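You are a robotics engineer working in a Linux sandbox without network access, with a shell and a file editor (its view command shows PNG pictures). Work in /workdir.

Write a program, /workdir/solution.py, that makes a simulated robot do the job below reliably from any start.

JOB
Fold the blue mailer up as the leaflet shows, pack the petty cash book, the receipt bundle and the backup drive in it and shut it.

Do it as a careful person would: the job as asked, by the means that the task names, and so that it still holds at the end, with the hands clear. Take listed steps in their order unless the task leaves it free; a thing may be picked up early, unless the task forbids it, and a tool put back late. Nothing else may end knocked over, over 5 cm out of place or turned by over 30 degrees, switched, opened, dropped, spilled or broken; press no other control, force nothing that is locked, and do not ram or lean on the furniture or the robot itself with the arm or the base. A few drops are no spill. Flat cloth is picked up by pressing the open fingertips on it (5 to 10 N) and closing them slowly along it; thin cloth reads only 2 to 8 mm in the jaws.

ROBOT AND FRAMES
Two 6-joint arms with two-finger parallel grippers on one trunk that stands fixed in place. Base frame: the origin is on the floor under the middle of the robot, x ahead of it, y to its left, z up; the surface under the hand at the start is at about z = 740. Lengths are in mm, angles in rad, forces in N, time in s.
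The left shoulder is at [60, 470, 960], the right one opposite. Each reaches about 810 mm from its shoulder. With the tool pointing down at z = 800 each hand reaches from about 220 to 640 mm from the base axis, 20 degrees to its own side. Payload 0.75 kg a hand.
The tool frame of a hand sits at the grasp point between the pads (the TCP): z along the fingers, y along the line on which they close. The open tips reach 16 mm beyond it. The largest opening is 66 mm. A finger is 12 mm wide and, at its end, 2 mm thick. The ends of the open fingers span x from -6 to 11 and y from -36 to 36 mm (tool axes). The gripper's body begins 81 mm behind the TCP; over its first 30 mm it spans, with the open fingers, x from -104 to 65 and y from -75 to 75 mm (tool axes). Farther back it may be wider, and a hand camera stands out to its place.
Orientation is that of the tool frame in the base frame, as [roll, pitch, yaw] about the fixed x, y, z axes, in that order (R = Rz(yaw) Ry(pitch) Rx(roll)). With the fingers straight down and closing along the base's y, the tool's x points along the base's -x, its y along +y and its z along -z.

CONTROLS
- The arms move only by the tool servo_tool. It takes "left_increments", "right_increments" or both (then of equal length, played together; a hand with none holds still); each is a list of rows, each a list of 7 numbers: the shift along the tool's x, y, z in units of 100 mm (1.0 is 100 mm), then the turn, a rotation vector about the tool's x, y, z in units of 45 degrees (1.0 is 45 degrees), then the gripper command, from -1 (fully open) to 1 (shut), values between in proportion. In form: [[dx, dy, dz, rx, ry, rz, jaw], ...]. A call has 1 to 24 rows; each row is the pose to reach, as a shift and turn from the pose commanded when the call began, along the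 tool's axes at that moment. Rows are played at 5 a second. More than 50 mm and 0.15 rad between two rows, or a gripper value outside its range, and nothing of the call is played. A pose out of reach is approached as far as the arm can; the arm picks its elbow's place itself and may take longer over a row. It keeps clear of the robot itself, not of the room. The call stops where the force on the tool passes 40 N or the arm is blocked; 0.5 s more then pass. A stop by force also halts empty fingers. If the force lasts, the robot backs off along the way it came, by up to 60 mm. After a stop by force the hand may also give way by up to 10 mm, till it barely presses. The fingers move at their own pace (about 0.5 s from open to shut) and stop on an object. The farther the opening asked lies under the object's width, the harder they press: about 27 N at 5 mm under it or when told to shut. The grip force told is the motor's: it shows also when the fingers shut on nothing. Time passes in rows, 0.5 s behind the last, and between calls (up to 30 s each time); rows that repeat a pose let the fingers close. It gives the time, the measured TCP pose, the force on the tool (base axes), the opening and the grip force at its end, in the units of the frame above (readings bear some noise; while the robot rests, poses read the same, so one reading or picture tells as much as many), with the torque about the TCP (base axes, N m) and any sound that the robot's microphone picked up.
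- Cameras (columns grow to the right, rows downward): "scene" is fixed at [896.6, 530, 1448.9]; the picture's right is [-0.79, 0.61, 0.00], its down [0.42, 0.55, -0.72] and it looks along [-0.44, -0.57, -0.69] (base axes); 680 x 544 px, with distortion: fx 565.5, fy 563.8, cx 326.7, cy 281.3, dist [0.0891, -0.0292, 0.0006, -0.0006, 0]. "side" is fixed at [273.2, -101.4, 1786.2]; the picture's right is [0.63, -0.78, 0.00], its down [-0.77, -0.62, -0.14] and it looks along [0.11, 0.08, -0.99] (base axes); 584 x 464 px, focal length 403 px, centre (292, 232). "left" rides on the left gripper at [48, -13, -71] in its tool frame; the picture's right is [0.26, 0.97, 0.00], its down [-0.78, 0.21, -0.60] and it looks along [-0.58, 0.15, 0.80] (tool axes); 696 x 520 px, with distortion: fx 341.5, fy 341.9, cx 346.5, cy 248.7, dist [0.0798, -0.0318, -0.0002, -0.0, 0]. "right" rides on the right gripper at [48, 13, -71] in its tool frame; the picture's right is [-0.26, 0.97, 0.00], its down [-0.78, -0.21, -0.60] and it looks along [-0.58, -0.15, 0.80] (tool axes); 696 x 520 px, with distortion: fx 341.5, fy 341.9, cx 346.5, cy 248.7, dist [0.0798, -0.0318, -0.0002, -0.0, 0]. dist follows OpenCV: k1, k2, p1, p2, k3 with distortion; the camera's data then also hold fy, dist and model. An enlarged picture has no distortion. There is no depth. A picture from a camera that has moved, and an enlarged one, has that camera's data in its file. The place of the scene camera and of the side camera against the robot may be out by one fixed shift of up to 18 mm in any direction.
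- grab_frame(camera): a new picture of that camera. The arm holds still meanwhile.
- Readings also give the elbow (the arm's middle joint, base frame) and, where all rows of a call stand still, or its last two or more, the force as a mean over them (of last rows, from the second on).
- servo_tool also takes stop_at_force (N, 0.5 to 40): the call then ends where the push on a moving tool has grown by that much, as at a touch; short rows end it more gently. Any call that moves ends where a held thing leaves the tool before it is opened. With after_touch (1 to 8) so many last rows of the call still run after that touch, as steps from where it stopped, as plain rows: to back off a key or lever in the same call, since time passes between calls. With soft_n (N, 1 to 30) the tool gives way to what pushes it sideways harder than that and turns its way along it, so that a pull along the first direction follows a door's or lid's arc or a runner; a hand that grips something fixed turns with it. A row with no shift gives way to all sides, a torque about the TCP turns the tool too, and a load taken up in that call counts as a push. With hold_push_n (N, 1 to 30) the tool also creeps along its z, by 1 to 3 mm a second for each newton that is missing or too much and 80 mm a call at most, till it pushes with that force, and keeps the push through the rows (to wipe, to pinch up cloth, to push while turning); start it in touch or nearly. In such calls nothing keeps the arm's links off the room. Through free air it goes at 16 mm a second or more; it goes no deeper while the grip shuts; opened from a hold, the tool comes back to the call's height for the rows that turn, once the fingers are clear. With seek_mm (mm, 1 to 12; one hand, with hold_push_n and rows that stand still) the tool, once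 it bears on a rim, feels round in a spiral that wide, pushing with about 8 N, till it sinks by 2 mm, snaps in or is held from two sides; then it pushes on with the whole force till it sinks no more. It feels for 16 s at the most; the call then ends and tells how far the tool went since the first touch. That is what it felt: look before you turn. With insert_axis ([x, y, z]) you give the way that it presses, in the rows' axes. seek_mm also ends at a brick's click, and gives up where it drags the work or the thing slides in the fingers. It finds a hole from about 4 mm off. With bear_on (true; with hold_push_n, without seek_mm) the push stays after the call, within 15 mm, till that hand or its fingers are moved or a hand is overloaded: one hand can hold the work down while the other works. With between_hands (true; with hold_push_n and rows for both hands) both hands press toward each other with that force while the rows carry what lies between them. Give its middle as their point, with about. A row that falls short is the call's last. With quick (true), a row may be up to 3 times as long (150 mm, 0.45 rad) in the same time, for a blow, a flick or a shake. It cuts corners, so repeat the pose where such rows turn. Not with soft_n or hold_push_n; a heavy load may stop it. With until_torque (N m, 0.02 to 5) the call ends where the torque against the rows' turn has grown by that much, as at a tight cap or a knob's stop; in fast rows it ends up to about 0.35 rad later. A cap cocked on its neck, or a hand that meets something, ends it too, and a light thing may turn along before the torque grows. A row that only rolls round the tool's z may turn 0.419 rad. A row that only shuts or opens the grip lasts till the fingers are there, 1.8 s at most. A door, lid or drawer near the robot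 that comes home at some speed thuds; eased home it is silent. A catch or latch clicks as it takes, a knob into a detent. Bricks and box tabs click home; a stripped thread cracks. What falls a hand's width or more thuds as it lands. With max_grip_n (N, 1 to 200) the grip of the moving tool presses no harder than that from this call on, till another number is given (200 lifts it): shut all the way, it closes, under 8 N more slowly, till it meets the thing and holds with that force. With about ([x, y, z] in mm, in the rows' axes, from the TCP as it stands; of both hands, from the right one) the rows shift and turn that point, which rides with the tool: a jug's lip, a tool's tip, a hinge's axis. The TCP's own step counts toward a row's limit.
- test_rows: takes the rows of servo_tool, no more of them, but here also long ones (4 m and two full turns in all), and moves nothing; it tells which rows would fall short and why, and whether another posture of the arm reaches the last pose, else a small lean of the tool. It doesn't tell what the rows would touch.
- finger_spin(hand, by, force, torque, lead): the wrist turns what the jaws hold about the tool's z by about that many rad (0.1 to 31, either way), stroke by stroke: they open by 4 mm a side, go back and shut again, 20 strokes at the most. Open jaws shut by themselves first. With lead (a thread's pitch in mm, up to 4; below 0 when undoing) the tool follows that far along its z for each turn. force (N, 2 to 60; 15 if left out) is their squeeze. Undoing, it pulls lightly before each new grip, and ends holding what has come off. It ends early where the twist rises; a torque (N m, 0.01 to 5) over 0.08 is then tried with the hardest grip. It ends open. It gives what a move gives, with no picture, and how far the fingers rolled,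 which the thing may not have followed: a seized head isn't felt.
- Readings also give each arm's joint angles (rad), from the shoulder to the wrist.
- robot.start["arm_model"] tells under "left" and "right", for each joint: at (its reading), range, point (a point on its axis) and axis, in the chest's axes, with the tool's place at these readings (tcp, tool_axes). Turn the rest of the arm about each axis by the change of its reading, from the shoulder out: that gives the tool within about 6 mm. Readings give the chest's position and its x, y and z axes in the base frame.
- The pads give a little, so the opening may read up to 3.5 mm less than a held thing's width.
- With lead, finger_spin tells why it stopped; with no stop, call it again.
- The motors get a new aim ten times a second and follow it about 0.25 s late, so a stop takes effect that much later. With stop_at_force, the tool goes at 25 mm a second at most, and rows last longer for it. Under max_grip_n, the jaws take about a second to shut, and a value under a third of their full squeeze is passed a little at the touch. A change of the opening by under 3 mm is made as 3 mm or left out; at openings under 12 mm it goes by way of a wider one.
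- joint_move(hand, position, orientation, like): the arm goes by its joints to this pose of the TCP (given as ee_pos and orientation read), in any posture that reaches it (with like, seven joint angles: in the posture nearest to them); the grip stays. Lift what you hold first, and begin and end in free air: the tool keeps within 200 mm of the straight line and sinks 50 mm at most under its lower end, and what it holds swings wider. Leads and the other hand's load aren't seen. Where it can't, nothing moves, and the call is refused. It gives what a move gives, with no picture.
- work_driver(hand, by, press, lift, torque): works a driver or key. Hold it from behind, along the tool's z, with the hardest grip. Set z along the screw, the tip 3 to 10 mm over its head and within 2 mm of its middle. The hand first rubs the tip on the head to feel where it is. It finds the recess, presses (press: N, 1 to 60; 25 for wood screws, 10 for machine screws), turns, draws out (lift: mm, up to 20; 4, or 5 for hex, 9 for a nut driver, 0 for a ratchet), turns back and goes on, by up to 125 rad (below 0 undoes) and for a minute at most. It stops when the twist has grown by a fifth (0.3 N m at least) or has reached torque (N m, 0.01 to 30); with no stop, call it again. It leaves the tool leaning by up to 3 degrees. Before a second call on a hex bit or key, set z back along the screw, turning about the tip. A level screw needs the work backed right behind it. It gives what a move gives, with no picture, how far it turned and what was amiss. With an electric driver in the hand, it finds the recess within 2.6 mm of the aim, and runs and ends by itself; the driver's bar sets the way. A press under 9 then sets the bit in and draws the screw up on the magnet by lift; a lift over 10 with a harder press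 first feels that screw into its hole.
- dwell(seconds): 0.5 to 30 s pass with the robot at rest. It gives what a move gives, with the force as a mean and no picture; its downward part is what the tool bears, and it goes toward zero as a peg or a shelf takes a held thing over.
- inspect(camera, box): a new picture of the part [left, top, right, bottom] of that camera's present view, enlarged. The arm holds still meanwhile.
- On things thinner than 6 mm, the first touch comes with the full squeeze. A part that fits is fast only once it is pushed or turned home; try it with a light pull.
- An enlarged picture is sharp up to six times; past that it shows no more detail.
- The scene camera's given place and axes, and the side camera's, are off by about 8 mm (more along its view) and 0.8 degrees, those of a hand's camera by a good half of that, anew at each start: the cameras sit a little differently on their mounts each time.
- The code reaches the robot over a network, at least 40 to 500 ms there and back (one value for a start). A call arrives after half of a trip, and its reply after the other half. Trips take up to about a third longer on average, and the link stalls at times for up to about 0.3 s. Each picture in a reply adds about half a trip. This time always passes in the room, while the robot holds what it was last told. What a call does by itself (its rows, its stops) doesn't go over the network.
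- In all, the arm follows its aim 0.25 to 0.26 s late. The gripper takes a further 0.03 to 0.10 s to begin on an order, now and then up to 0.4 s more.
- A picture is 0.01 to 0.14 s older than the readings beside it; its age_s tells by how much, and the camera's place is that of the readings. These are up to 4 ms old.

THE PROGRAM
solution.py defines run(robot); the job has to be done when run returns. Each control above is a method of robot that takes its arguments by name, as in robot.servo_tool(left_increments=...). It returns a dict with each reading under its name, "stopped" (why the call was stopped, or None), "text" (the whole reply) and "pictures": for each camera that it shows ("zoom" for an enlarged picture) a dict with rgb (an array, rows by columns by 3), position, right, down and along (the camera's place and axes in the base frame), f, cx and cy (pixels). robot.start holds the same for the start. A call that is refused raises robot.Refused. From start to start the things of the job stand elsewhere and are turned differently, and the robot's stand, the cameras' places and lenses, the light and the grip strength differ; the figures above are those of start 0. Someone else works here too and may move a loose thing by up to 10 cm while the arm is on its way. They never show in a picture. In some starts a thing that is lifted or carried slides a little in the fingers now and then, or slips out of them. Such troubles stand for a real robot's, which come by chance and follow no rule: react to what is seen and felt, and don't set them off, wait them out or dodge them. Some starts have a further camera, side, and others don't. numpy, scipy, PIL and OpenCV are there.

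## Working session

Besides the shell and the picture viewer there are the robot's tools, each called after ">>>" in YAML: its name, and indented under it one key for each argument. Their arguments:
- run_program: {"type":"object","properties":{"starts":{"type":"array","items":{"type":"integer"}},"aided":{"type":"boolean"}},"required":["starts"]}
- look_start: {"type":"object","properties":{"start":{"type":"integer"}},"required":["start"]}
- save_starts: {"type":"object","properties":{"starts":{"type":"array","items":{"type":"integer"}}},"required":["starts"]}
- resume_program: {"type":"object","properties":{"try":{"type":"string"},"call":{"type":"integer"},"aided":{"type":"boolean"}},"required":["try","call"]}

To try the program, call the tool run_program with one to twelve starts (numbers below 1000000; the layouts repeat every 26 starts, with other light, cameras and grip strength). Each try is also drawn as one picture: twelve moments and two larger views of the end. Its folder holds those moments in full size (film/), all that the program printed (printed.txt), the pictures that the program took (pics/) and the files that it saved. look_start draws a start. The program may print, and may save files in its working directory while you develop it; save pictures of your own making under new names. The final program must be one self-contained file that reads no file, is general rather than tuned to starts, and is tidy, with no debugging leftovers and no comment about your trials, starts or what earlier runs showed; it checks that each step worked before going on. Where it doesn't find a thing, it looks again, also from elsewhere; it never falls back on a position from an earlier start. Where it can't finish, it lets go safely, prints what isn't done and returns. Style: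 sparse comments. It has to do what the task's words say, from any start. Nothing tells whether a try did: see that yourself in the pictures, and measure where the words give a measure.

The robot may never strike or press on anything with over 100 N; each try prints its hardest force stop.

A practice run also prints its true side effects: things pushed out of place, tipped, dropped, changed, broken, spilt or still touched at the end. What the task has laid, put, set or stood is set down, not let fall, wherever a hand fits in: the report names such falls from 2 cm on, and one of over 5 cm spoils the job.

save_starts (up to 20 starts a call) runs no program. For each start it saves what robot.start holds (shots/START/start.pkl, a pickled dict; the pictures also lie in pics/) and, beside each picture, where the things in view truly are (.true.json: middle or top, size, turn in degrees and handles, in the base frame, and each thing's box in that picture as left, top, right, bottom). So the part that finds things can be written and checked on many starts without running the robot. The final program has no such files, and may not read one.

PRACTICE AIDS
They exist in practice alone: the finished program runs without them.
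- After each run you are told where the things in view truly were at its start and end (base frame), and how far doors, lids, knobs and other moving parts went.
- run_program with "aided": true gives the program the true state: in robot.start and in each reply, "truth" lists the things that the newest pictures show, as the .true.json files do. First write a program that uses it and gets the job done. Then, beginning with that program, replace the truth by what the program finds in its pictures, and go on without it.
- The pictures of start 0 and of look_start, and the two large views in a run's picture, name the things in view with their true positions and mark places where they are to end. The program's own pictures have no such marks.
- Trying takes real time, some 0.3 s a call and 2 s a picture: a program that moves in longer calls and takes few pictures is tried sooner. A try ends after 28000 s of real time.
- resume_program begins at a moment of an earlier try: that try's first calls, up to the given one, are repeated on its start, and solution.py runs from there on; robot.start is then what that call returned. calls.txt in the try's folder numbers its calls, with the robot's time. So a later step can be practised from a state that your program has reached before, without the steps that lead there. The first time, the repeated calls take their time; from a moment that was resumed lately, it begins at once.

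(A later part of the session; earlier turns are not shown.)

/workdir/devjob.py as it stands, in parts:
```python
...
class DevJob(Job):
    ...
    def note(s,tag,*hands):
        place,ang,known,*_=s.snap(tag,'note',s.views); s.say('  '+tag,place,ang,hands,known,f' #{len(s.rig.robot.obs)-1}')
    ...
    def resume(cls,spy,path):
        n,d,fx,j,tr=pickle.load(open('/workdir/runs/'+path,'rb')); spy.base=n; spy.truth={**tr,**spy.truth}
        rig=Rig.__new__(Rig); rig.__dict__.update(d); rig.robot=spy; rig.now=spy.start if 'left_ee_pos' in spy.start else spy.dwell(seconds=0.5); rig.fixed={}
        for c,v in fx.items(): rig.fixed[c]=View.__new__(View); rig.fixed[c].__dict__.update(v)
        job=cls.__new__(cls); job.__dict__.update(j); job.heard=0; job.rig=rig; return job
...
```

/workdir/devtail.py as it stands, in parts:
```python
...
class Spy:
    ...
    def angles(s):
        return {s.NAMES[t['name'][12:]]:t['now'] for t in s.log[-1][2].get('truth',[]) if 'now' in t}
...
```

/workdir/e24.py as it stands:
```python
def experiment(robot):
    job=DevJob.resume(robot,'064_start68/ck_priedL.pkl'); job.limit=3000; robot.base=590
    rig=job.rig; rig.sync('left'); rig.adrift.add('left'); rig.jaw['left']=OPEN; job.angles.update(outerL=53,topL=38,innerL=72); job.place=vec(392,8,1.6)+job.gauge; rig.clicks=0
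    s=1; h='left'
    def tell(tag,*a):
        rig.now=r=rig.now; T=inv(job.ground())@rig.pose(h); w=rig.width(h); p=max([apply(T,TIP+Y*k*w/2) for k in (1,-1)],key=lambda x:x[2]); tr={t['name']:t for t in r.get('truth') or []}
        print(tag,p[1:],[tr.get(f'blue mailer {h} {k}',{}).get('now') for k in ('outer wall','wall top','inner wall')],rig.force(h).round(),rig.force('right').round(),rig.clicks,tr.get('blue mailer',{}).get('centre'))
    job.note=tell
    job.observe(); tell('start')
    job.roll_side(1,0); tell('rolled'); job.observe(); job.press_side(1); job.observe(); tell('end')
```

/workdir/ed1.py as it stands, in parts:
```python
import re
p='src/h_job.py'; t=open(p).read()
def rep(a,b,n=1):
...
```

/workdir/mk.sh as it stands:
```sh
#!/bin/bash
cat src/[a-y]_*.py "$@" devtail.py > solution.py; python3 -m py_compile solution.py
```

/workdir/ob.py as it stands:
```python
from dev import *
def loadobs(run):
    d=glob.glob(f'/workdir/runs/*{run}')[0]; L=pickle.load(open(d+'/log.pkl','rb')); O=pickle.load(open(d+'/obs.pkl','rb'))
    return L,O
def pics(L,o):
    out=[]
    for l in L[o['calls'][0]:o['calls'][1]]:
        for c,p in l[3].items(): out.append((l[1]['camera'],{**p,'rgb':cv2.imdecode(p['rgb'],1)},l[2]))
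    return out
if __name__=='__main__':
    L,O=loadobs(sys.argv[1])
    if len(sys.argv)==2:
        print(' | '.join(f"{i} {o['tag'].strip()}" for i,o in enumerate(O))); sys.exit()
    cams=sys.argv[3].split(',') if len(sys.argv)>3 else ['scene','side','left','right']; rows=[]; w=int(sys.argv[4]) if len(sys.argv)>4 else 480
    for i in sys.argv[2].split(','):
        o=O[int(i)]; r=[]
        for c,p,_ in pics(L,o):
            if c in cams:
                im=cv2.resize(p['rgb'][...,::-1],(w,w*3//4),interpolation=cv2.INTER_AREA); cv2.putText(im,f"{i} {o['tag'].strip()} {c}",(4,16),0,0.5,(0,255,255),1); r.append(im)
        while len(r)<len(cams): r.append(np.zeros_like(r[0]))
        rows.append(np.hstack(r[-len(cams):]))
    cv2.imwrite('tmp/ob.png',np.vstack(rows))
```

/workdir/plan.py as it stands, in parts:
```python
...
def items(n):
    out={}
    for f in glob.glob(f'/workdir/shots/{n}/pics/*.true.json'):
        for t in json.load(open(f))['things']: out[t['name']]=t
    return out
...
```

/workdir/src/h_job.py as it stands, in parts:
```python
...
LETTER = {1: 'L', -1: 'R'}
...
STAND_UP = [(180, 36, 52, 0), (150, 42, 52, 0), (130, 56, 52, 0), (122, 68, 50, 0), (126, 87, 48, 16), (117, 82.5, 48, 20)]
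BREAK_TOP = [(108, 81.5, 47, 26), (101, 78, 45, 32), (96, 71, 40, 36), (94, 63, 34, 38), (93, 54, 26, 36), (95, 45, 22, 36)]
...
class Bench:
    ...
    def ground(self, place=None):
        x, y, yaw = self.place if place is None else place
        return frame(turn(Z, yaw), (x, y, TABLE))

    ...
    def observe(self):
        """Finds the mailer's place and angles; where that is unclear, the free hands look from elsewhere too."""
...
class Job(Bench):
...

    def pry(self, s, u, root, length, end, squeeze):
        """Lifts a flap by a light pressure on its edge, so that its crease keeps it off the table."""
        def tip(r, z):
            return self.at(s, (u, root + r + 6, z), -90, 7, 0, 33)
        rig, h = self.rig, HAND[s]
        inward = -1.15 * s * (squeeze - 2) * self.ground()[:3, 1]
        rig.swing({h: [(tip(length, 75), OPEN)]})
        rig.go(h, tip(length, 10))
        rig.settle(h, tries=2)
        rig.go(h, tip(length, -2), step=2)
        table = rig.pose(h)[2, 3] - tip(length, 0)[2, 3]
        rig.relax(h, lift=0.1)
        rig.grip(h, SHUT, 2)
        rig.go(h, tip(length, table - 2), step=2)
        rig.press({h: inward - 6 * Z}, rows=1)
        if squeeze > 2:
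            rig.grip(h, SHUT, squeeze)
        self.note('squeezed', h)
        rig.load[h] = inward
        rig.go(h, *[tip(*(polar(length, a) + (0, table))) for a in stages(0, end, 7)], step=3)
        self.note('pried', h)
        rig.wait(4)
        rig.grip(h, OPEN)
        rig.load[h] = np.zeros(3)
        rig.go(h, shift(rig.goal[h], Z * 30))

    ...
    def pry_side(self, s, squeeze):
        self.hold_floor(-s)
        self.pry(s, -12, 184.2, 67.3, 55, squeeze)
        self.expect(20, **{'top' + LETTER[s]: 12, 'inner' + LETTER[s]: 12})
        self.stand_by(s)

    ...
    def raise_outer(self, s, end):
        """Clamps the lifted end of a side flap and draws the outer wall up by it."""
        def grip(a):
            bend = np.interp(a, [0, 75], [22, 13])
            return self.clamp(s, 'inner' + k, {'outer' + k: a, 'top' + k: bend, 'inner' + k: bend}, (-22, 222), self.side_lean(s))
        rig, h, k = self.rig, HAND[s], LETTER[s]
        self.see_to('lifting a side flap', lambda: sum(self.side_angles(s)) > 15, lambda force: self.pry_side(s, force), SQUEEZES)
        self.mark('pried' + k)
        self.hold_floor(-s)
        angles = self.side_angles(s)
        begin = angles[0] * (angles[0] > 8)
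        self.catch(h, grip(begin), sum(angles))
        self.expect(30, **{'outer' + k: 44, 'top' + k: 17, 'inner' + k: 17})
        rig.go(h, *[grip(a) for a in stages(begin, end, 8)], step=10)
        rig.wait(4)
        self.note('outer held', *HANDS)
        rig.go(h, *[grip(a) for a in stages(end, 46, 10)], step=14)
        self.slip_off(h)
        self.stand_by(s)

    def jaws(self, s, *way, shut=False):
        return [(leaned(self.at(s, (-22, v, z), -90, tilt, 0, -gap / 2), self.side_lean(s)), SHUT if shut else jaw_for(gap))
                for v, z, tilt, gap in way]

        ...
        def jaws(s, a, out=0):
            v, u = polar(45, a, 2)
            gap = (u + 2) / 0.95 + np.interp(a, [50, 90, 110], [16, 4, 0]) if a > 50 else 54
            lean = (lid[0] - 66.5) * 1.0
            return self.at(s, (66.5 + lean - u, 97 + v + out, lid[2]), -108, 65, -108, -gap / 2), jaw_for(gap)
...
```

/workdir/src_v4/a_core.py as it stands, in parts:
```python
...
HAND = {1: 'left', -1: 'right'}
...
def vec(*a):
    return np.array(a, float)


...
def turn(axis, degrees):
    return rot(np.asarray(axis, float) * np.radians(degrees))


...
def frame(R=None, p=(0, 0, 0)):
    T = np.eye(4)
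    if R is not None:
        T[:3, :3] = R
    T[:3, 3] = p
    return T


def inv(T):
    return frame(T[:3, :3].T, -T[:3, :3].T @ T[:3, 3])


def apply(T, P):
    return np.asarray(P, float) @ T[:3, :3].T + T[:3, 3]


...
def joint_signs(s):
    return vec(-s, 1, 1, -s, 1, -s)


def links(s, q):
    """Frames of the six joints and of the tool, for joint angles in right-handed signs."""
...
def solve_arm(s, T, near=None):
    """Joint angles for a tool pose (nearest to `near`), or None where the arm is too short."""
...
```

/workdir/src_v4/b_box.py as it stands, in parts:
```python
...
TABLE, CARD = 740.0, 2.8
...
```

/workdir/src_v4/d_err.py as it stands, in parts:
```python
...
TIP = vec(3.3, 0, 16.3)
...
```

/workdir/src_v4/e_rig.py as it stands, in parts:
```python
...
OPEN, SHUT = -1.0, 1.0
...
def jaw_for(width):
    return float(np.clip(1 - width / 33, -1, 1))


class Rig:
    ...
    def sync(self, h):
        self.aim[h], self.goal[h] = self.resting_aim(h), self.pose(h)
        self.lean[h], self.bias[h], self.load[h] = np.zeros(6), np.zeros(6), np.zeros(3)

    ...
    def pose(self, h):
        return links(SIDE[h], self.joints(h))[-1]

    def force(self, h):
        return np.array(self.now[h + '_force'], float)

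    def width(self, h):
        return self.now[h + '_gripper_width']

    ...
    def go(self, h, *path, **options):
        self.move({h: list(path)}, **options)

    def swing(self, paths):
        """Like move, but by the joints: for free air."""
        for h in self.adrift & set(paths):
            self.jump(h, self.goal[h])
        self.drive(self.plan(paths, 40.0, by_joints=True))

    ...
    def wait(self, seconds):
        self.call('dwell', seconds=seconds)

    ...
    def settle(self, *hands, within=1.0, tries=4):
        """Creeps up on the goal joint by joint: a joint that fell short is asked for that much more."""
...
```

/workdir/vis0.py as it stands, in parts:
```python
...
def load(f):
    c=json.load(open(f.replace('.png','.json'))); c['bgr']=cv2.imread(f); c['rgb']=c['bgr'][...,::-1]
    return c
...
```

```bash
cd /workdir; cat > st1.py <<'E'
from cl import *
from ob import loadobs
import sys
for run in sys.argv[1:]:
    L,O=loadobs(run)
    for i,o in enumerate(O):
        if o['tag']!='stood up': continue
        s=-1 if not 'outerR' in o['locked'] else 1; h=HAND[s]; k=LETTER[s]
        G=frame(turn(Z,o['place'][2]+o['gauge'][2]),(*(o['place'][:2]+o['gauge'][:2]),TABLE))
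        def tip(r):
            q=np.delete(r[h+'_joint angles'],2)*joint_signs(s)
            T=frame(Rotation.from_euler('xyz',r[h+'_orientation']).as_matrix(),r[h+'_ee_pos']); q=solve_arm(s,T,q)
            T=inv(G)@links(s,q+np.radians(o['error'][h][:6]))[-1]; w=r[h+'_gripper_width']
            return (max([apply(T,TIP+Y*k*w/2) for k in (1,-1)],key=lambda x:x[2])*(1,s,1))[1:].round(1)
        def ang(r):
            tr={t['name']:t for t in r.get('truth') or []}
            return [tr.get(f'blue mailer {h} {k}',{}).get('now') for k in ('outer wall','wall top','inner wall')]
        c=o['calls']; r0=L[c[0]-1][2]
        nxt=[l[2] for l in L[c[1]:c[1]+3] if l[0] in('servo_tool','dwell')]
        tab=[p for p in O[:i] if p['tag']=='squeezed'][-1]; 
        rt=[l[2] for l in L[tab['calls'][0]-7:tab['calls'][0]] if l[0]=='servo_tool' and l[2][h+'_gripper_width']>60]
        def low(r):
            q=np.delete(r[h+'_joint angles'],2)*joint_signs(s)
            T=frame(Rotation.from_euler('xyz',r[h+'_orientation']).as_matrix(),r[h+'_ee_pos']); q=solve_arm(s,T,q)
            T=inv(G)@links(s,q+np.radians(o['error'][h][:6]))[-1]
            return min(apply(T,TIP+Y*k*33)[2] for k in (1,-1))
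        print(run,k,tip(r0),ang(r0),'table %.1f'%min(map(low,rt)),'->',tip(nxt[0]),ang(nxt[0]),np.round(nxt[0][h+'_force']),(nxt[0]['stopped'] or '')[:30])
E
python3 st1.py $(cd runs; ls -d 064_*); grep -n -B3 -A12 "TROUBLE rolling" runs/064_start81/trace.txt | cut -c1-220 | head -60
```

```text
064_start45 R [116.9  82. ] [85.2, 19.4, 7.0] table -0.2 -> [91.1 52. ] [90.3, 99.9, 49.4] [-3. -2.  5.] 
064_start45 L [116.2  81.4] [84.7, 12.1, 14.4] table 0.3 -> [87.7 52.9] [90.3, 99.9, 46.5] [-3.  1.  6.] 
064_start56 R [115.3  82.5] [87.9, 7.0, 19.8] table 3.0 -> [89.3 52.8] [90.1, 99.1, 46.3] [-3. -2.  6.] 
064_start56 L [115.6  82.5] [84.2, 7.8, 21.0] table -0.3 -> [89.  53.3] [88.9, 98.3, 49.0] [-3.  2.  6.] 
064_start66 R [117.4  83. ] [81.2, 2.4, 43.7] table -0.7 -> [91.6 50.2] [88.3, 58.0, 97.9] [-3. -2.  5.] 
064_start66 L [113.7  81. ] [86.6, 8.4, 19.2] table 0.7 -> [88.1 53.1] [90.2, 99.6, 46.5] [-3.  3.  7.] 
064_start68 R [114.8  83.6] [84.1, 18.9, 7.2] table 0.1 -> [89.4 54.1] [90.3, 99.8, 45.5] [-2. -1.  6.] 
064_start68 L [117.8  81.4] [84.9, 0.6, 30.8] table 1.3 -> [90.9 48.7] [88.3, 61.3, 94.9] [-2.  3.  4.] 
064_start70 R [116.8  82.2] [83.1, 22.3, 5.8] table -0.2 -> [90.7 52.7] [90.3, 99.8, 50.3] [-2. -1.  5.] 
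064_start70 L [118.   83.2] [83.2, 6.1, 22.0] table 0.2 -> [90.1 53.2] [88.9, 98.1, 49.6] [-2.  1.  6.] 
064_start71 R [118.6  79.9] [84.0, 21.6, 6.9] table -0.0 -> [91.8 52.2] [90.3, 99.7, 51.2] [-2. -0.  4.] 
064_start71 L [116.7  81.9] [83.6, 21.2, 6.4] table 0.3 -> [89.  52.6] [90.3, 99.8, 49.4] [-2.  1.  6.] 
064_start80 R [118.4  82.7] [83.9, 6.3, 24.4] table 0.6 -> [91.9 52.3] [88.9, 96.5, 51.9] [-3. -3.  5.] 
064_start80 L [115.5  82.9] [85.5, 7.9, 20.0] table 1.0 -> [89.6 51.5] [89.6, 99.0, 53.7] [-4.  1.  6.] 
064_start81 R [119.9  79.3] [82.4, 5.3, 23.8] table -0.8 -> [84.5 72. ] [92.4, 52.0, 50.1] [-11.  -8.  23.] 
064_start81 R [117.   88.2] [70.0, 47.1, 33.9] table -0.8 -> [74.3 89.4] [85.0, 95.9, -6.5] [-19.  -7.  34.] 
064_start81 L [114.9  82.8] [84.8, 18.8, 5.4] table 1.4 -> [89.  52.6] [90.3, 100.0, 50.7] [-3.  2.  6.] 
064_start82 R [118.5  83.1] [85.0, 16.9, 6.9] table 3.2 -> [90.9 51.9] [89.5, 98.4, 48.8] [-2. -1.  6.] 
064_start82 L [116.2  83.8] [82.6, 19.4, 4.6] table -0.5 -> [88.7 54.7] [90.3, 100.0, 46.7] [-3.  0.  6.] 
064_start86 R [118.7  81.1] [82.3, 18.9, 8.4] table -0.8 -> [90.4 53.4] [88.8, 97.7, 45.3] [-2. -2.  6.] 
064_start86 L [116.9  83.4] [83.9, 9.7, 16.2] table 2.1 -> [89.8 53.8] [90.3, 100.0, 51.0] [-4.  1.  5.] 
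064_start89 R [116.7  82.5] [84.1, 6.6, 20.0] table -0.5 -> [89.5 52.3] [90.1, 98.7, 52.0] [-4. -2.  6.] 
064_start89 L [117.3  82.8] [84.9, 7.4, 18.7] table 1.1 -> [89.7 51.6] [90.0, 99.4, 49.0] [-3.  2.  6.] 
064_start91 R [119.4  81.9] [83.0, 9.6, 21.7] table -0.1 -> [91.7 50.8] [88.9, 98.2, 52.5] [-3. -2.  5.] 
064_start91 L [114.1  83.1] [83.5, 19.5, 7.5] table -0.7 -> [87.5 53.4] [90.3, 100.0, 48.1] [-3.  1.  5.] 
88-MARK raisedR call 516
89-735   stood up [403 3 -1.4] earFR=89 outerR=82 topR=5 |r p[ -24 -126   72] m[-2 -2 -3] F[-2 -2  2] w20 #54
90-744   top held [403 3 -1.6] earBR=100 earFR=125 outerR=92 topR=54 innerR=48 |r p[ -14 -100   64] m[ 8 11 26] F[-9 -8 23] w36 #55
91:TROUBLE rolling a side wall in stopped in row 5 (right hand): the force on the tool passed its limit at 41 N (the readings are from after the stop); the commanded pose is now the me attempt:1630 roll_side:1579 go:615
92-748   trouble [403 4 -1.3] earFR=120 topR=44 innerR=62 |l p[-14  55   5] m[0 0 0] F[ 0 -2  1] w0 |r p[-13 -83  64] m[0 0 0] F[-2  0  6] w47 ^row 5 (right hand): the force on the tool passed its limit  #56
93-766 obs [400 8 -2.9] earFR=84 outerR=52 topR=29 innerR=34 #57 e.earFR+7
94-> rolling a side wall in 1
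95-787 obs [401 6 -2.8] earBR=87 #58 e.earFR+8
96-MARK raisedR call 563
97-800   stood up [401 6 -2.8] outerR=70 topR=48 |r p[ -22 -123   81] m[1 1 3] F[-6 -2 17] w19 #59
98-809   top held [401 6 -2.7] back=83 earBR=113 earFR=92 outerR=86 topR=99 innerR=-10 |r p[-21 -89  81] m[ 3 22 39] F[-16  -6  33] w36 #60
99:TROUBLE rolling a side wall in stopped in row 3 (right hand): the force on the tool passed its limit at 40 N (the readings are from after the stop); the commanded pose is now the me attempt:1630 roll_side:1579 go:615
100-813   trouble [401 6 -2.7] earBR=103 earFR=89 topR=93 innerR=0 |l p[-12  55   4] m[0 0 0] F[1 0 3] w0 |r p[-21 -79  75] m[0 0 0] F[0 4 7] w50 ^row 3 (right hand): the force on the tool passed its limit  #61
101-829 obs [401 7 -2.7] earFR=84 outerR=52 topR=59 innerR=9 #62 e.earFR+9
102-> rolling a side wall in 2
103-850 obs [401 6 -2.7] earBR=87 #63 e.earFR+11
104-MARK raisedR call 610
105-865   roll [401 6 -2.7] back=86 earFR=90 outerR=90 topR=98 innerR=62 |r p[-23 -99  10] m[-1  3  3] F[2 3 4] w45 #64
106-869   pinched [401 6 -2.7] topR=70 innerR=111 |r p[ -24 -104   13] m[-2  1 -2] F[ 7 11 -2] w8 #65
107-873   rocked [399 4 -3.1] earBR=90 topR=80 innerR=100 |r p[ -26 -106   12] m[-4  1 -1] F[-7 -5 11] w10 ~heard: click, click #66
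108-882 obs [399 5 -3.0]  #67 e.earFR+7
109-902   pressed [399 5 -3.1] topR=95 innerR=85 |r p[  -6 -101   73] m[-1  2  0] F[ 6 10 23] w0 #68
110-910 obs [399 5 -3.0]  #69 e.innerL+4 e.earFR+12 VISERR 
111-MARK 3 call 655
```

```bash
cd /workdir; for r in runs/064_* runs/054_*; do echo "$r: $(awk '/== 3 rolling/,/== 5 pack/' $r/trace.txt | grep -E "lifting a side flap|  pried|outer held|top held|== 4" | sed -E 's/^[0-9]+ +//; s/\[[-0-9 .]*\] //; s/\|[lr] p.* w([0-9]+) .*/w\1/; s/> lifting a side flap /S/; s/(ear|wing|front|back|lid)[A-Z]*=[-0-9]+ //g; s/== 4.*/|||/; s/outer held/OH/; s/top held/TH/; s/outer[LR]=/o/g; s/top[LR]=/t/g; s/inner[LR]=/i/g; s/pried/P/' | tr '\n' ' ')"; done
```

```text
runs/064_start45: S2 P t35 i18 w45 OH o80 t19 i6 w2 TH o90 t100 i50 w37 ||| S2 P t26 i29 w43 OH o79 t12 i14 w0 TH o90 t100 i47 w37 
runs/064_start56: S2 P t18 i38 w46 OH o81 t6 i17 w2 TH t99 i47 w37 ||| S2 P t20 i38 w41 OH o80 t7 i17 w0 TH o89 t98 i50 w36 
runs/064_start66: S2 P w0 S3.5 P t8 i64 w37 OH o78 i28 w2 TH o88 t58 i98 w37 ||| S2 P t20 i35 w45 OH o79 t8 i17 w0 TH o90 t99 i47 w37 
runs/064_start68: S2 P t37 i18 w41 OH o77 t20 i7 w2 TH o90 t100 i46 w37 ||| S2 P  w0 S3.5 P t8 i68 w27 OH o78 i26 w0 TH o88 t61 i95 w37 
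runs/064_start70: S2 P t37 i16 w41 OH o78 t21 i5 w2 TH o90 t99 i50 w37 ||| S2 P t17 i40 w40 OH o79 t6 i20 w0 TH o89 t98 i50 w36 
runs/064_start71: S2 P o4 t36 i17 w42 OH o78 t20 i6 w2 TH o90 t99 i52 w36 ||| S2 P o4 t36 i17 w40 OH o78 t21 i6 w0 TH o90 t100 i50 w36 
runs/064_start80: S2 P t17 i42 w40 OH o80 t6 i19 w2 TH o89 t98 i52 w37 ||| S2 P t20 i37 w39 OH o79 t8 i18 w0 TH o90 t99 i54 w36 
runs/064_start81: S2 P t16 i42 w38 OH o76 i23 w2 TH o92 t54 i48 w36 TH o86 t99 i-10 w36 ||| S2 P t37 i17 w45 OH o79 t20 i6 w0 TH o90 t100 i51 w36 
runs/064_start82: S2 P o6 t32 i18 w43 OH o80 t16 i7 w2 TH o89 t98 i50 w37 ||| S2 P o6 t34 i15 w41 OH o77 t22 i6 w0 TH o90 t100 i48 w37 
runs/064_start86: S2 P t36 i20 w42 OH o78 t18 i8 w2 TH o89 t98 i47 w36 ||| S2 P t22 i33 w45 OH o78 t11 i16 w0 TH o90 t100 i51 w37 
runs/064_start89: S2 P t18 i38 w37 OH o78 t8 i20 w2 TH o90 t99 i52 w37 ||| S2 P t18 i36 w42 OH o80 t7 i17 w0 TH o90 t99 i49 w36 
runs/064_start91: S2 P i3 w10 S3.5 P o9 t23 i41 w17 OH o78 t9 i18 w2 TH o89 t98 i53 w38 ||| S2 P t38 i19 w41 OH o78 t19 i7 w0 TH o90 t100 i49 w36 
runs/054_start19: S2 P t21 i37 w40 OH o80 t8 i16 w2 TH o89 t98 i50 w37 ||| S2 P t29 i25 w45 OH o80 t14 i11 w0 TH o90 t100 i44 w37 
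runs/054_start40: S2 P t18 i37 w43 OH o78 t7 i18 w2 TH o89 t98 i49 w37 ||| S2 P t25 i29 w48 OH o80 t11 i13 w0 TH o90 t100 i48 w36 
runs/054_start44: S2 P t36 i17 w43 OH o78 t20 i6 w2 TH o90 t99 i48 w37 ||| S2 P t38 i18 w43 OH o79 t20 i6 w0 TH o90 t100 i48 w37 
runs/054_start45: S2 P o3 t34 i18 w45 OH o79 t19 i6 w2 TH o90 t100 i48 w37 ||| S2 P o10 t16 i46 w21 OH o79 t4 i21 w0 TH o89 t98 i51 w37 
runs/054_start55: S2 P t38 i16 w42 OH o77 t22 i5 w2 TH o89 t98 i57 w37 ||| S2 P t22 i36 w41 OH o80 t9 i16 w0 TH o89 t98 i50 w37 
runs/054_start56: S2 P t22 i35 w45 OH o81 t8 i15 w2 TH o89 t98 i47 w37 ||| S2 P t37 i19 w42 OH o79 t18 i8 w0 TH o90 t100 i48 w37 
runs/054_start60: S2 P t36 i18 w44 OH o77 t21 i7 w2 TH o90 t100 i44 w37 ||| S2 P  w0 S3.5 P t17 i43 w42 OH o80 t3 i21 w0 TH o90 t22 i130 w37 
runs/054_start63: S2 P o10 t36 i19 w36 OH o77 t19 i8 w2 TH o90 t99 i52 w37 ||| S2 P t22 i35 w44 OH o81 t8 i15 w0 TH o89 t98 i47 w37 
runs/054_start64: S2 P t27 i28 w44 OH o78 t12 i13 w2 TH o90 t100 i46 w37 ||| S2 P t26 i30 w41 OH o78 t12 i15 w0 TH o90 t100 i47 w37 
runs/054_start65: S2 P t36 i20 w42 OH o78 t19 i8 w2 TH o90 t100 i50 w37 ||| S2 P t20 i38 w41 OH o79 t8 i18 w0 TH o89 t98 i48 w36 
runs/054_start67: S2 P o8 t34 i17 w39 OH o78 t19 i7 w2 TH o90 t99 i50 w37 ||| S2 P t23 i31 w47 OH o81 t9 i14 w0 TH o90 t99 i42 w37 
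runs/054_start78: S2 P t38 i18 w46 OH o80 t18 i6 w2 TH o90 t100 i47 w37 ||| S2 P t18 i38 w42 OH o80 t7 i17 w0 TH o90 t99 i48 w36 
```

```bash
cd /workdir
python3 - <<'E'
from ob import *
L,O=loadobs('064_start68'); print(O[60]['calls'],O[57]['calls'],O[63]['calls'])
for n in range(O[57]['calls'][1],O[63]['calls'][0]):
    nm,k,r=L[n][:3]
    if nm in('grab_frame','inspect'): continue
    tr={t['name']:t for t in r.get('truth') or []}
    print(n,nm[:5],[len(v) for x,v in k.items() if 'incr' in x],k.get('max_grip_n'),np.round(r['left_ee_pos']),np.round(r['left_force']),r['left_gripper_width'],r['left_finger_force'],[tr.get(f'blue mailer left {k}',{}).get('now') for k in ('outer wall','wall top','inner wall')])
E
```

```text
(501, 504) (477, 480) (526, 529)
480 servo [13] None [381. 236. 831.] [-5.  4.  1.] 66.0 0.2 [-0.0, 0.5, 0.0]
481 servo [3] None [379. 232. 768.] [ 1. -2.  4.] 66.0 0.0 [-0.0, 0.5, 0.0]
482 servo [1] None [381. 233. 766.] [-4.  4.  2.] 66.0 0.0 [-0.0, 0.5, 0.0]
483 servo [1] None [381. 233. 766.] [ 4. -3. -4.] 66.0 0.1 [-0.0, 0.5, 0.0]
484 servo [7] None [381. 234. 758.] [-4.  3. 14.] 66.0 0.1 [-0.0, 0.5, 0.0]
485 servo [1] None [381. 234. 758.] [ 1. -0. -0.] 66.0 0.0 [-0.0, 0.5, 0.0]
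486 servo [1] 2 [381. 235. 759.] [-1.  4. -1.] 48.0 1.5 [0.2, 0.4, 0.0]
487 servo [2] None [381. 235. 758.] [-1.  4. 11.] 48.0 1.8 [0.0, -0.0, -0.0]
488 servo [1] None [381. 235. 758.] [ 0.  3. 19.] 48.0 1.7 [0.0, -0.0, -0.0]
492 servo [24] None [382. 207. 812.] [ 2. -1. -4.] 19.2 0.1 [0.5, -0.5, -0.3]
493 servo [1] None [383. 204. 814.] [ 1.  0. -2.] 0.0 19.6 [0.5, -0.5, -0.3]
497 dwell [] None [384. 203. 816.] [ 2. -1. -3.] 0.0 19.5 [0.5, -0.5, -0.3]
498 servo [1] 200 [384. 203. 816.] [ 5. -3. -2.] 66.0 0.1 [0.5, -0.5, -0.3]
499 servo [1] None [382. 205. 842.] [-0.  1. -4.] 66.0 0.0 [0.5, -0.5, -0.3]
500 servo [13] None [341. 298. 940.] [ 6. -2. -0.] 66.0 0.0 [None, None, None]
504 servo [13] None [382. 233. 832.] [-4.  3.  2.] 66.0 0.1 [0.5, -0.5, -0.3]
505 servo [3] None [380. 230. 767.] [ 1. -0.  2.] 66.0 0.1 [0.5, -0.5, -0.3]
506 servo [1] None [380. 232. 766.] [-5.  3.  1.] 66.0 0.1 [0.5, -0.5, -0.3]
507 servo [1] None [384. 230. 767.] [ 4. -3. -4.] 66.0 0.2 [0.5, -0.5, -0.3]
508 servo [7] None [384. 231. 759.] [-3.  3. 12.] 66.0 0.1 [0.5, -0.5, -0.3]
509 servo [1] None [385. 231. 759.] [ 0. -1.  3.] 66.0 0.0 [0.5, -0.5, -0.3]
510 servo [1] 2 [386. 234. 759.] [ 1.  3. -1.] 48.0 1.5 [0.6, -0.4, -0.3]
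511 servo [2] None [384. 235. 758.] [ 5.  3. 13.] 45.6 2.1 [0.4, -0.4, -0.3]
512 servo [1] None [384. 235. 758.] [ 4.  3. 16.] 45.6 1.6 [0.4, -0.4, -0.3]
513 servo [1] 3.5 [384. 237. 757.] [ 4.  9. 15.] 40.4 3.5 [0.4, -0.4, -0.3]
517 servo [24] None [384. 209. 815.] [-2.  6.  1.] 37.6 2.0 [-0.0, 13.5, 43.5]
518 servo [1] None [383. 204. 820.] [-3.  5.  6.] 26.8 2.0 [-0.0, 9.9, 57.6]
522 dwell [] None [384. 199. 823.] [-1.  1. -0.] 0.0 23.5 [0.0, 0.2, 33.7]
523 servo [1] 200 [385. 198. 824.] [-1.  0. -1.] 66.0 0.0 [-0.0, 0.2, 33.7]
524 servo [1] None [382. 202. 842.] [ 0.  0. -4.] 66.0 0.1 [-0.0, 0.2, 33.7]
525 servo [13] None [341. 298. 939.] [ 6. -3. -1.] 66.0 0.2 [None, None, None]
```

```bash
cd /workdir; python3 - <<'E'
p='src/h_job.py'; t=open(p).read()
t=t.replace("def pry(self, s, u, root, length, end, squeeze):","def pry(self, s, u, root, length, end, squeeze, travel=66):")
t=t.replace("""        self.note('squeezed', h)
        rig.load[h] = inward
""","""        self.note('squeezed', h)
        rig.load[h], rig.jaw[h] = inward, jaw_for(rig.width(h) - travel)
""")
t=t.replace("self.pry(s, -12, 184.2, 67.3, 55, squeeze)","self.pry(s, -12, 184.2, 67.3, 55 if squeeze < 3 else 46, squeeze, 9)  # more would curl the inner crease alone")
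open(p,'w').write(t)
E
cat > e25.py <<'E'
def experiment(robot):
    job=DevJob.resume(robot,'064_start68/ck_priedL.pkl'); job.limit=3000; robot.base=503
    rig=job.rig; rig.sync('left'); rig.adrift.add('left'); rig.jaw['left']=OPEN; job.angles.update(outerL=0,topL=0,innerL=0); job.place=vec(395,8,.8)+job.gauge; rig.clicks=0
    s=1; h='left'
    def tell(tag,*a):
        r=rig.now; T=inv(job.ground())@rig.pose(h); w=rig.width(h); p=max([apply(T,TIP+Y*k*w/2) for k in (1,-1)],key=lambda x:x[2]); tr={t['name']:t for t in r.get('truth') or []}
        print(tag,p[1:],f'w{w:.0f}',[tr.get(f'blue mailer {h} {k}',{}).get('now') for k in ('outer wall','wall top','inner wall')],rig.force(h).round(),rig.force('right').round(),rig.clicks,tr.get('blue mailer',{}).get('centre')[:2])
    job.note=tell
    job.observe(); job.pry_side(1,3.5); job.observe(); job.raise_outer(1,78); job.observe()
    way=STAND_UP
    rig.swing({h: job.jaws(s, np.add(way[0], (49, 60, 0, 0)))})
    rig.go(h, *job.jaws(s, way[0]), step=15)
    rig.go(h, *job.jaws(s, *way[1:]), step=6)
    rig.settle(h, tries=3); tell('stood')
    for p in BREAK_TOP:
        rig.go(h, *job.jaws(s, p), step=4); tell(str(p[:2]))
    rig.wait(3.5); tell('held')
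E
./mk.sh devjob.py e25.py
```

```text
(no output)
```

>>> resume_program:
  try: "064_start68"
  call: 503
  aided: true

```text
start 68: the program ran to its end; ended at 934 s after 22 calls; force stops 0; side effects: records is still touched; picture: runs/066_start68/film.png
truly, at the start (base frame, mm): blue mailer middle [310.0, -78.0, 741.0], turned -74.0 degrees; petty cash book middle [659.0, -300.0, 748.0], turned 110.0 degrees; blue mailer inside top [313.0, -77.0, 743.0], turned -74.0 degrees; receipt bundle middle [484.0, -442.0, 748.0], turned -7.0 degrees; backup drive middle [675.0, 164.0, 748.0], turned 21.0 degrees; blue mailer right inner wall middle [368.0, -288.0, 741.0], turned to 0.0 degrees (shut 90.0, open 0.0); blue mailer right wall top middle [358.0, -252.0, 741.0], turned to 0.0 degrees (shut 90.0, open 0.0); blue mailer left outer wall middle [271.0, 60.0, 741.0], turned to 0.0 degrees (shut 90.0, open 0.0); blue mailer left wall top middle [261.0, 96.0, 741.0], turned to 0.0 degrees (shut 90.0, open 0.0); blue mailer right outer wall middle [348.0, -216.0, 741.0], turned to 0.0 degrees (shut 90.0, open 0.0); blue mailer left inner wall middle [251.0, 132.0, 741.0], turned to 0.0 degrees (shut 90.0, open 0.0); blue mailer left back ear middle [370.0, 79.0, 741.0], turned to 0.0 degrees (shut 90.0, open 0.0); blue mailer right back ear middle [442.0, -181.0, 741.0], turned to 0.0 degrees (shut 90.0, open 0.0); blue mailer left front ear middle [177.0, 25.0, 741.0], turned to -0.0 degrees (shut 90.0, open 0.0); blue mailer right front ear middle [250.0, -235.0, 741.0], turned to -0.0 degrees (shut 90.0, open 0.0); blue mailer back wall middle [407.0, -51.0, 741.0], turned to -0.0 degrees (shut 90.0, open 0.0)
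truly, at the end (base frame, mm): blue mailer middle [395.0, 7.0, 741.0], turned -89.0 degrees; petty cash book middle [443.0, -472.0, 748.0], turned 107.0 degrees; blue mailer inside top [399.0, 7.0, 743.0], turned -89.0 degrees; receipt bundle middle [294.0, -478.0, 748.0], turned -19.0 degrees; backup drive middle [441.0, 411.0, 748.0], turned 31.0 degrees; blue mailer right inner wall middle [396.0, -94.0, 776.0], turned to 85.6 degrees (shut 90.0, open 0.0); blue mailer right front ear middle [359.0, -98.0, 775.0], turned to 89.6 degrees (shut 90.0, open 0.0); blue mailer right outer wall middle [396.0, -102.0, 776.0], turned to 89.6 degrees (shut 90.0, open 0.0); blue mailer right wall top middle [396.0, -98.0, 810.0], turned to 93.8 degrees (shut 90.0, open 0.0); blue mailer right back ear middle [433.0, -98.0, 776.0], turned to 89.6 degrees (shut 90.0, open 0.0); blue mailer front wall middle [328.0, 6.0, 776.0], turned to 88.9 degrees (shut 90.0, open 0.0); blue mailer back wall middle [462.0, 8.0, 776.0], turned to 88.0 degrees (shut 90.0, open 0.0); blue mailer lid middle [465.0, 8.0, 875.0], turned to 1.0 degrees (shut 90.0, open 0.0); blue mailer right lid wing middle [465.0, -115.0, 877.0], turned to 1.3 degrees (shut 90.0, open 0.0); blue mailer left front ear middle [357.0, 113.0, 775.0], turned to 88.0 degrees (shut 90.0, open 0.0); blue mailer left back ear middle [431.0, 114.0, 776.0], turned to 86.4 degrees (shut 90.0, open 0.0)
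truly, parts that move: blue mailer right inner wall turns from 90 (shut) to 0 (open) degrees: 0 at the start, 0 to 111 on the way, 85.6 at the end; blue mailer right wall top turns from 90 (shut) to 0 (open) degrees: 0 at the start, 0 to 99.8 on the way, 93.8 at the end; blue mailer left outer wall turns from 90 (shut) to 0 (open) degrees: 0 at the start, 0 to 0.6 on the way, -0 at the end; blue mailer left wall top turns from 90 (shut) to 0 (open) degrees: 0 at the start, -0.5 to 15.1 on the way, 1.6 at the end; blue mailer right outer wall turns from 90 (shut) to 0 (open) degrees: 0 at the start, 0 to 90.4 on the way, 89.6 at the end; blue mailer left inner wall turns from 90 (shut) to 0 (open) degrees: 0 at the start, -0.3 to 34.8 on the way, 14.5 at the end; blue mailer left back ear turns from 90 (shut) to 0 (open) degrees: 0 at the start, -26.6 to 146.4 on the way, 86.4 at the end; blue mailer right back ear turns from 90 (shut) to 0 (open) degrees: 0 at the start, -26.6 to 146.6 on the way, 89.6 at the end
squeezed [210.2   6.1] w41 [0.4, -0.4, -0.3] [-7. 13. 15.] [ 3.  3. 20.] 0 [395.0, 8.0]
pried [188.9  57.5] w41 [-0.0, 15.1, 32.5] [-1.  8.  0.] [ 3.  1. 20.] 0 [395.0, 7.0]
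Traceback (most recent call last):
  File "solution.py", line 2037, in run
    try: experiment(spy)
         ~~~~~~~~~~^^^^^
  File "solution.py", line 1987, in experiment
    job.observe(); job.pry_side(1,3.5); job.observe(); job.raise_outer(1,78); job.observe()
                                                       ~~~~~~~~~~~~~~~^^^^^^
  File "solution.py", line 1545, in raise_outer
    self.mark('pried' + k)
    ~~~~~~~~~^^^^^^^^^^^^^
  File "solution.py", line 1961, in mark
    pickle.dump((n,d,fx,{k:v for k,v in s.__dict__.items() if k!='rig'},spy.truth),open(f'ck_{name}.pkl','wb')); s.log(f'MARK {name} call {n}')
    ~~~~~~~~~~~^^^^^^^^^^^^^^^^^^^^^^^^^^^^^^^^^^^^^^^^^^^^^^^^^^^^^^^^^^^^^^^^^^^^^^^^^^^^^^^^^^^^^^^^^^^^^^^^
AttributeError: Can't get local object 'experiment.<locals>.tell'
```

```bash
cd /workdir; sed -i 's/55 if squeeze < 3 else 46, squeeze, 9)/55, squeeze, 7)/' src/h_job.py; sed -i 's/    job.note=tell/    job.note=tell; job.mark=lambda n:0/' e25.py e24.py; ./mk.sh devjob.py e25.py
```

```text
(no output)
```

>>> resume_program:
  try: "064_start68"
  call: 503
  aided: true

```text
start 68: the program ran to its end; ended at 1002 s after 48 calls; force stops 0; side effects: records is still touched; records left inner is still touched; picture: runs/067_start68/film.png
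truly, at the start (base frame, mm): blue mailer middle [310.0, -78.0, 741.0], turned -74.0 degrees; petty cash book middle [659.0, -300.0, 748.0], turned 110.0 degrees; blue mailer inside top [313.0, -77.0, 743.0], turned -74.0 degrees; receipt bundle middle [484.0, -442.0, 748.0], turned -7.0 degrees; backup drive middle [675.0, 164.0, 748.0], turned 21.0 degrees; blue mailer right inner wall middle [368.0, -288.0, 741.0], turned to 0.0 degrees (shut 90.0, open 0.0); blue mailer right wall top middle [358.0, -252.0, 741.0], turned to 0.0 degrees (shut 90.0, open 0.0); blue mailer left outer wall middle [271.0, 60.0, 741.0], turned to 0.0 degrees (shut 90.0, open 0.0); blue mailer left wall top middle [261.0, 96.0, 741.0], turned to 0.0 degrees (shut 90.0, open 0.0); blue mailer right outer wall middle [348.0, -216.0, 741.0], turned to 0.0 degrees (shut 90.0, open 0.0); blue mailer left inner wall middle [251.0, 132.0, 741.0], turned to 0.0 degrees (shut 90.0, open 0.0); blue mailer left back ear middle [370.0, 79.0, 741.0], turned to 0.0 degrees (shut 90.0, open 0.0); blue mailer right back ear middle [442.0, -181.0, 741.0], turned to 0.0 degrees (shut 90.0, open 0.0); blue mailer left front ear middle [177.0, 25.0, 741.0], turned to -0.0 degrees (shut 90.0, open 0.0); blue mailer right front ear middle [250.0, -235.0, 741.0], turned to -0.0 degrees (shut 90.0, open 0.0); blue mailer back wall middle [407.0, -51.0, 741.0], turned to -0.0 degrees (shut 90.0, open 0.0)
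truly, at the end (base frame, mm): blue mailer middle [393.0, 7.0, 741.0], turned -89.0 degrees; petty cash book middle [443.0, -472.0, 748.0], turned 107.0 degrees; blue mailer inside top [397.0, 7.0, 743.0], turned -89.0 degrees; receipt bundle middle [294.0, -478.0, 748.0], turned -19.0 degrees; backup drive middle [441.0, 411.0, 748.0], turned 31.0 degrees; blue mailer left front ear middle [354.0, 112.0, 775.0], turned to 89.5 degrees (shut 90.0, open 0.0); blue mailer left wall top middle [391.0, 113.0, 810.0], turned to 98.2 degrees (shut 90.0, open 0.0); blue mailer left outer wall middle [391.0, 116.0, 776.0], turned to 89.0 degrees (shut 90.0, open 0.0); blue mailer left inner wall middle [392.0, 93.0, 780.0], turned to 52.8 degrees (shut 90.0, open 0.0); blue mailer right inner wall middle [395.0, -94.0, 776.0], turned to 85.7 degrees (shut 90.0, open 0.0); blue mailer right front ear middle [358.0, -98.0, 775.0], turned to 89.6 degrees (shut 90.0, open 0.0); blue mailer right outer wall middle [395.0, -101.0, 776.0], turned to 89.6 degrees (shut 90.0, open 0.0); blue mailer left back ear middle [429.0, 113.0, 776.0], turned to 89.5 degrees (shut 90.0, open 0.0); blue mailer right wall top middle [395.0, -98.0, 810.0], turned to 93.7 degrees (shut 90.0, open 0.0); blue mailer right back ear middle [433.0, -97.0, 776.0], turned to 89.6 degrees (shut 90.0, open 0.0); blue mailer front wall middle [326.0, 6.0, 776.0], turned to 88.9 degrees (shut 90.0, open 0.0)
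truly, parts that move: blue mailer right inner wall turns from 90 (shut) to 0 (open) degrees: 0 at the start, 0 to 85.7 on the way, 85.7 at the end; blue mailer right wall top turns from 90 (shut) to 0 (open) degrees: 0 at the start, 0 to 93.8 on the way, 93.7 at the end; blue mailer left outer wall turns from 90 (shut) to 0 (open) degrees: 0 at the start, 0 to 90.4 on the way, 89 at the end; blue mailer left wall top turns from 90 (shut) to 0 (open) degrees: 0 at the start, -0.5 to 98.3 on the way, 98.2 at the end; blue mailer right outer wall turns from 90 (shut) to 0 (open) degrees: 0 at the start, 0 to 89.6 on the way, 89.6 at the end; blue mailer left inner wall turns from 90 (shut) to 0 (open) degrees: 0 at the start, -0.3 to 52.8 on the way, 52.8 at the end; blue mailer left back ear turns from 90 (shut) to 0 (open) degrees: 0 at the start, 0 to 90.1 on the way, 89.5 at the end; blue mailer right back ear turns from 90 (shut) to 0 (open) degrees: 0 at the start, 0 to 89.6 on the way, 89.6 at the end
squeezed [206.3   6.5] w46 [0.4, -0.4, -0.3] [ 1.  7. 18.] [ 3.  3. 21.] 0 [395.0, 8.0]
pried [178.1  66.7] w38 [-0.0, 14.6, 46.8] [-2.  4.  1.] [ 3.  1. 22.] 0 [394.0, 7.0]
caught [208.1  31.1] w2 [4.5, 6.3, 31.9] [-4.  2.  4.] [ 3.  0. 20.] 0 [394.0, 7.0]
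outer held [113.8 109. ] w2 [81.0, 2.8, 20.1] [-3.  6. -4.] [ 2.  0. 22.] 0 [393.0, 7.0]
stood [117.5  82. ] w20 [85.3, 3.3, 24.5] [1. 0. 3.] [ 1.  1. 21.] 0 [393.0, 7.0]
(108, 81.5) [107.8  82.3] w26 [90.4, 8.8, 28.2] [-5.  8.  7.] [ 1.  1. 20.] 0 [393.0, 7.0]
(101, 78) [102.   80.4] w32 [90.4, 33.1, 36.6] [-6. 11. 11.] [ 1. -0. 21.] 0 [393.0, 7.0]
(96, 71) [94.6 76.6] w36 [90.4, 54.4, 38.7] [-4.  6.  7.] [-1. -2. 21.] 0 [393.0, 7.0]
(94, 63) [91.2 68.9] w39 [90.3, 77.0, 38.9] [-4.  4.  6.] [ 0. -2. 21.] 0 [393.0, 7.0]
(93, 54) [90.2 60.4] w37 [87.9, 89.3, 44.3] [-3.  4.  6.] [ 1. -1. 21.] 0 [393.0, 7.0]
(95, 45) [90.2 50.5] w37 [89.0, 98.3, 52.3] [-2.  1.  6.] [ 0. -2. 21.] 0 [393.0, 7.0]
held [90.2 49.8] w37 [89.0, 98.2, 52.8] [-1.  1.  5.] [ 1. -2. 20.] 0 [393.0, 7.0]
```

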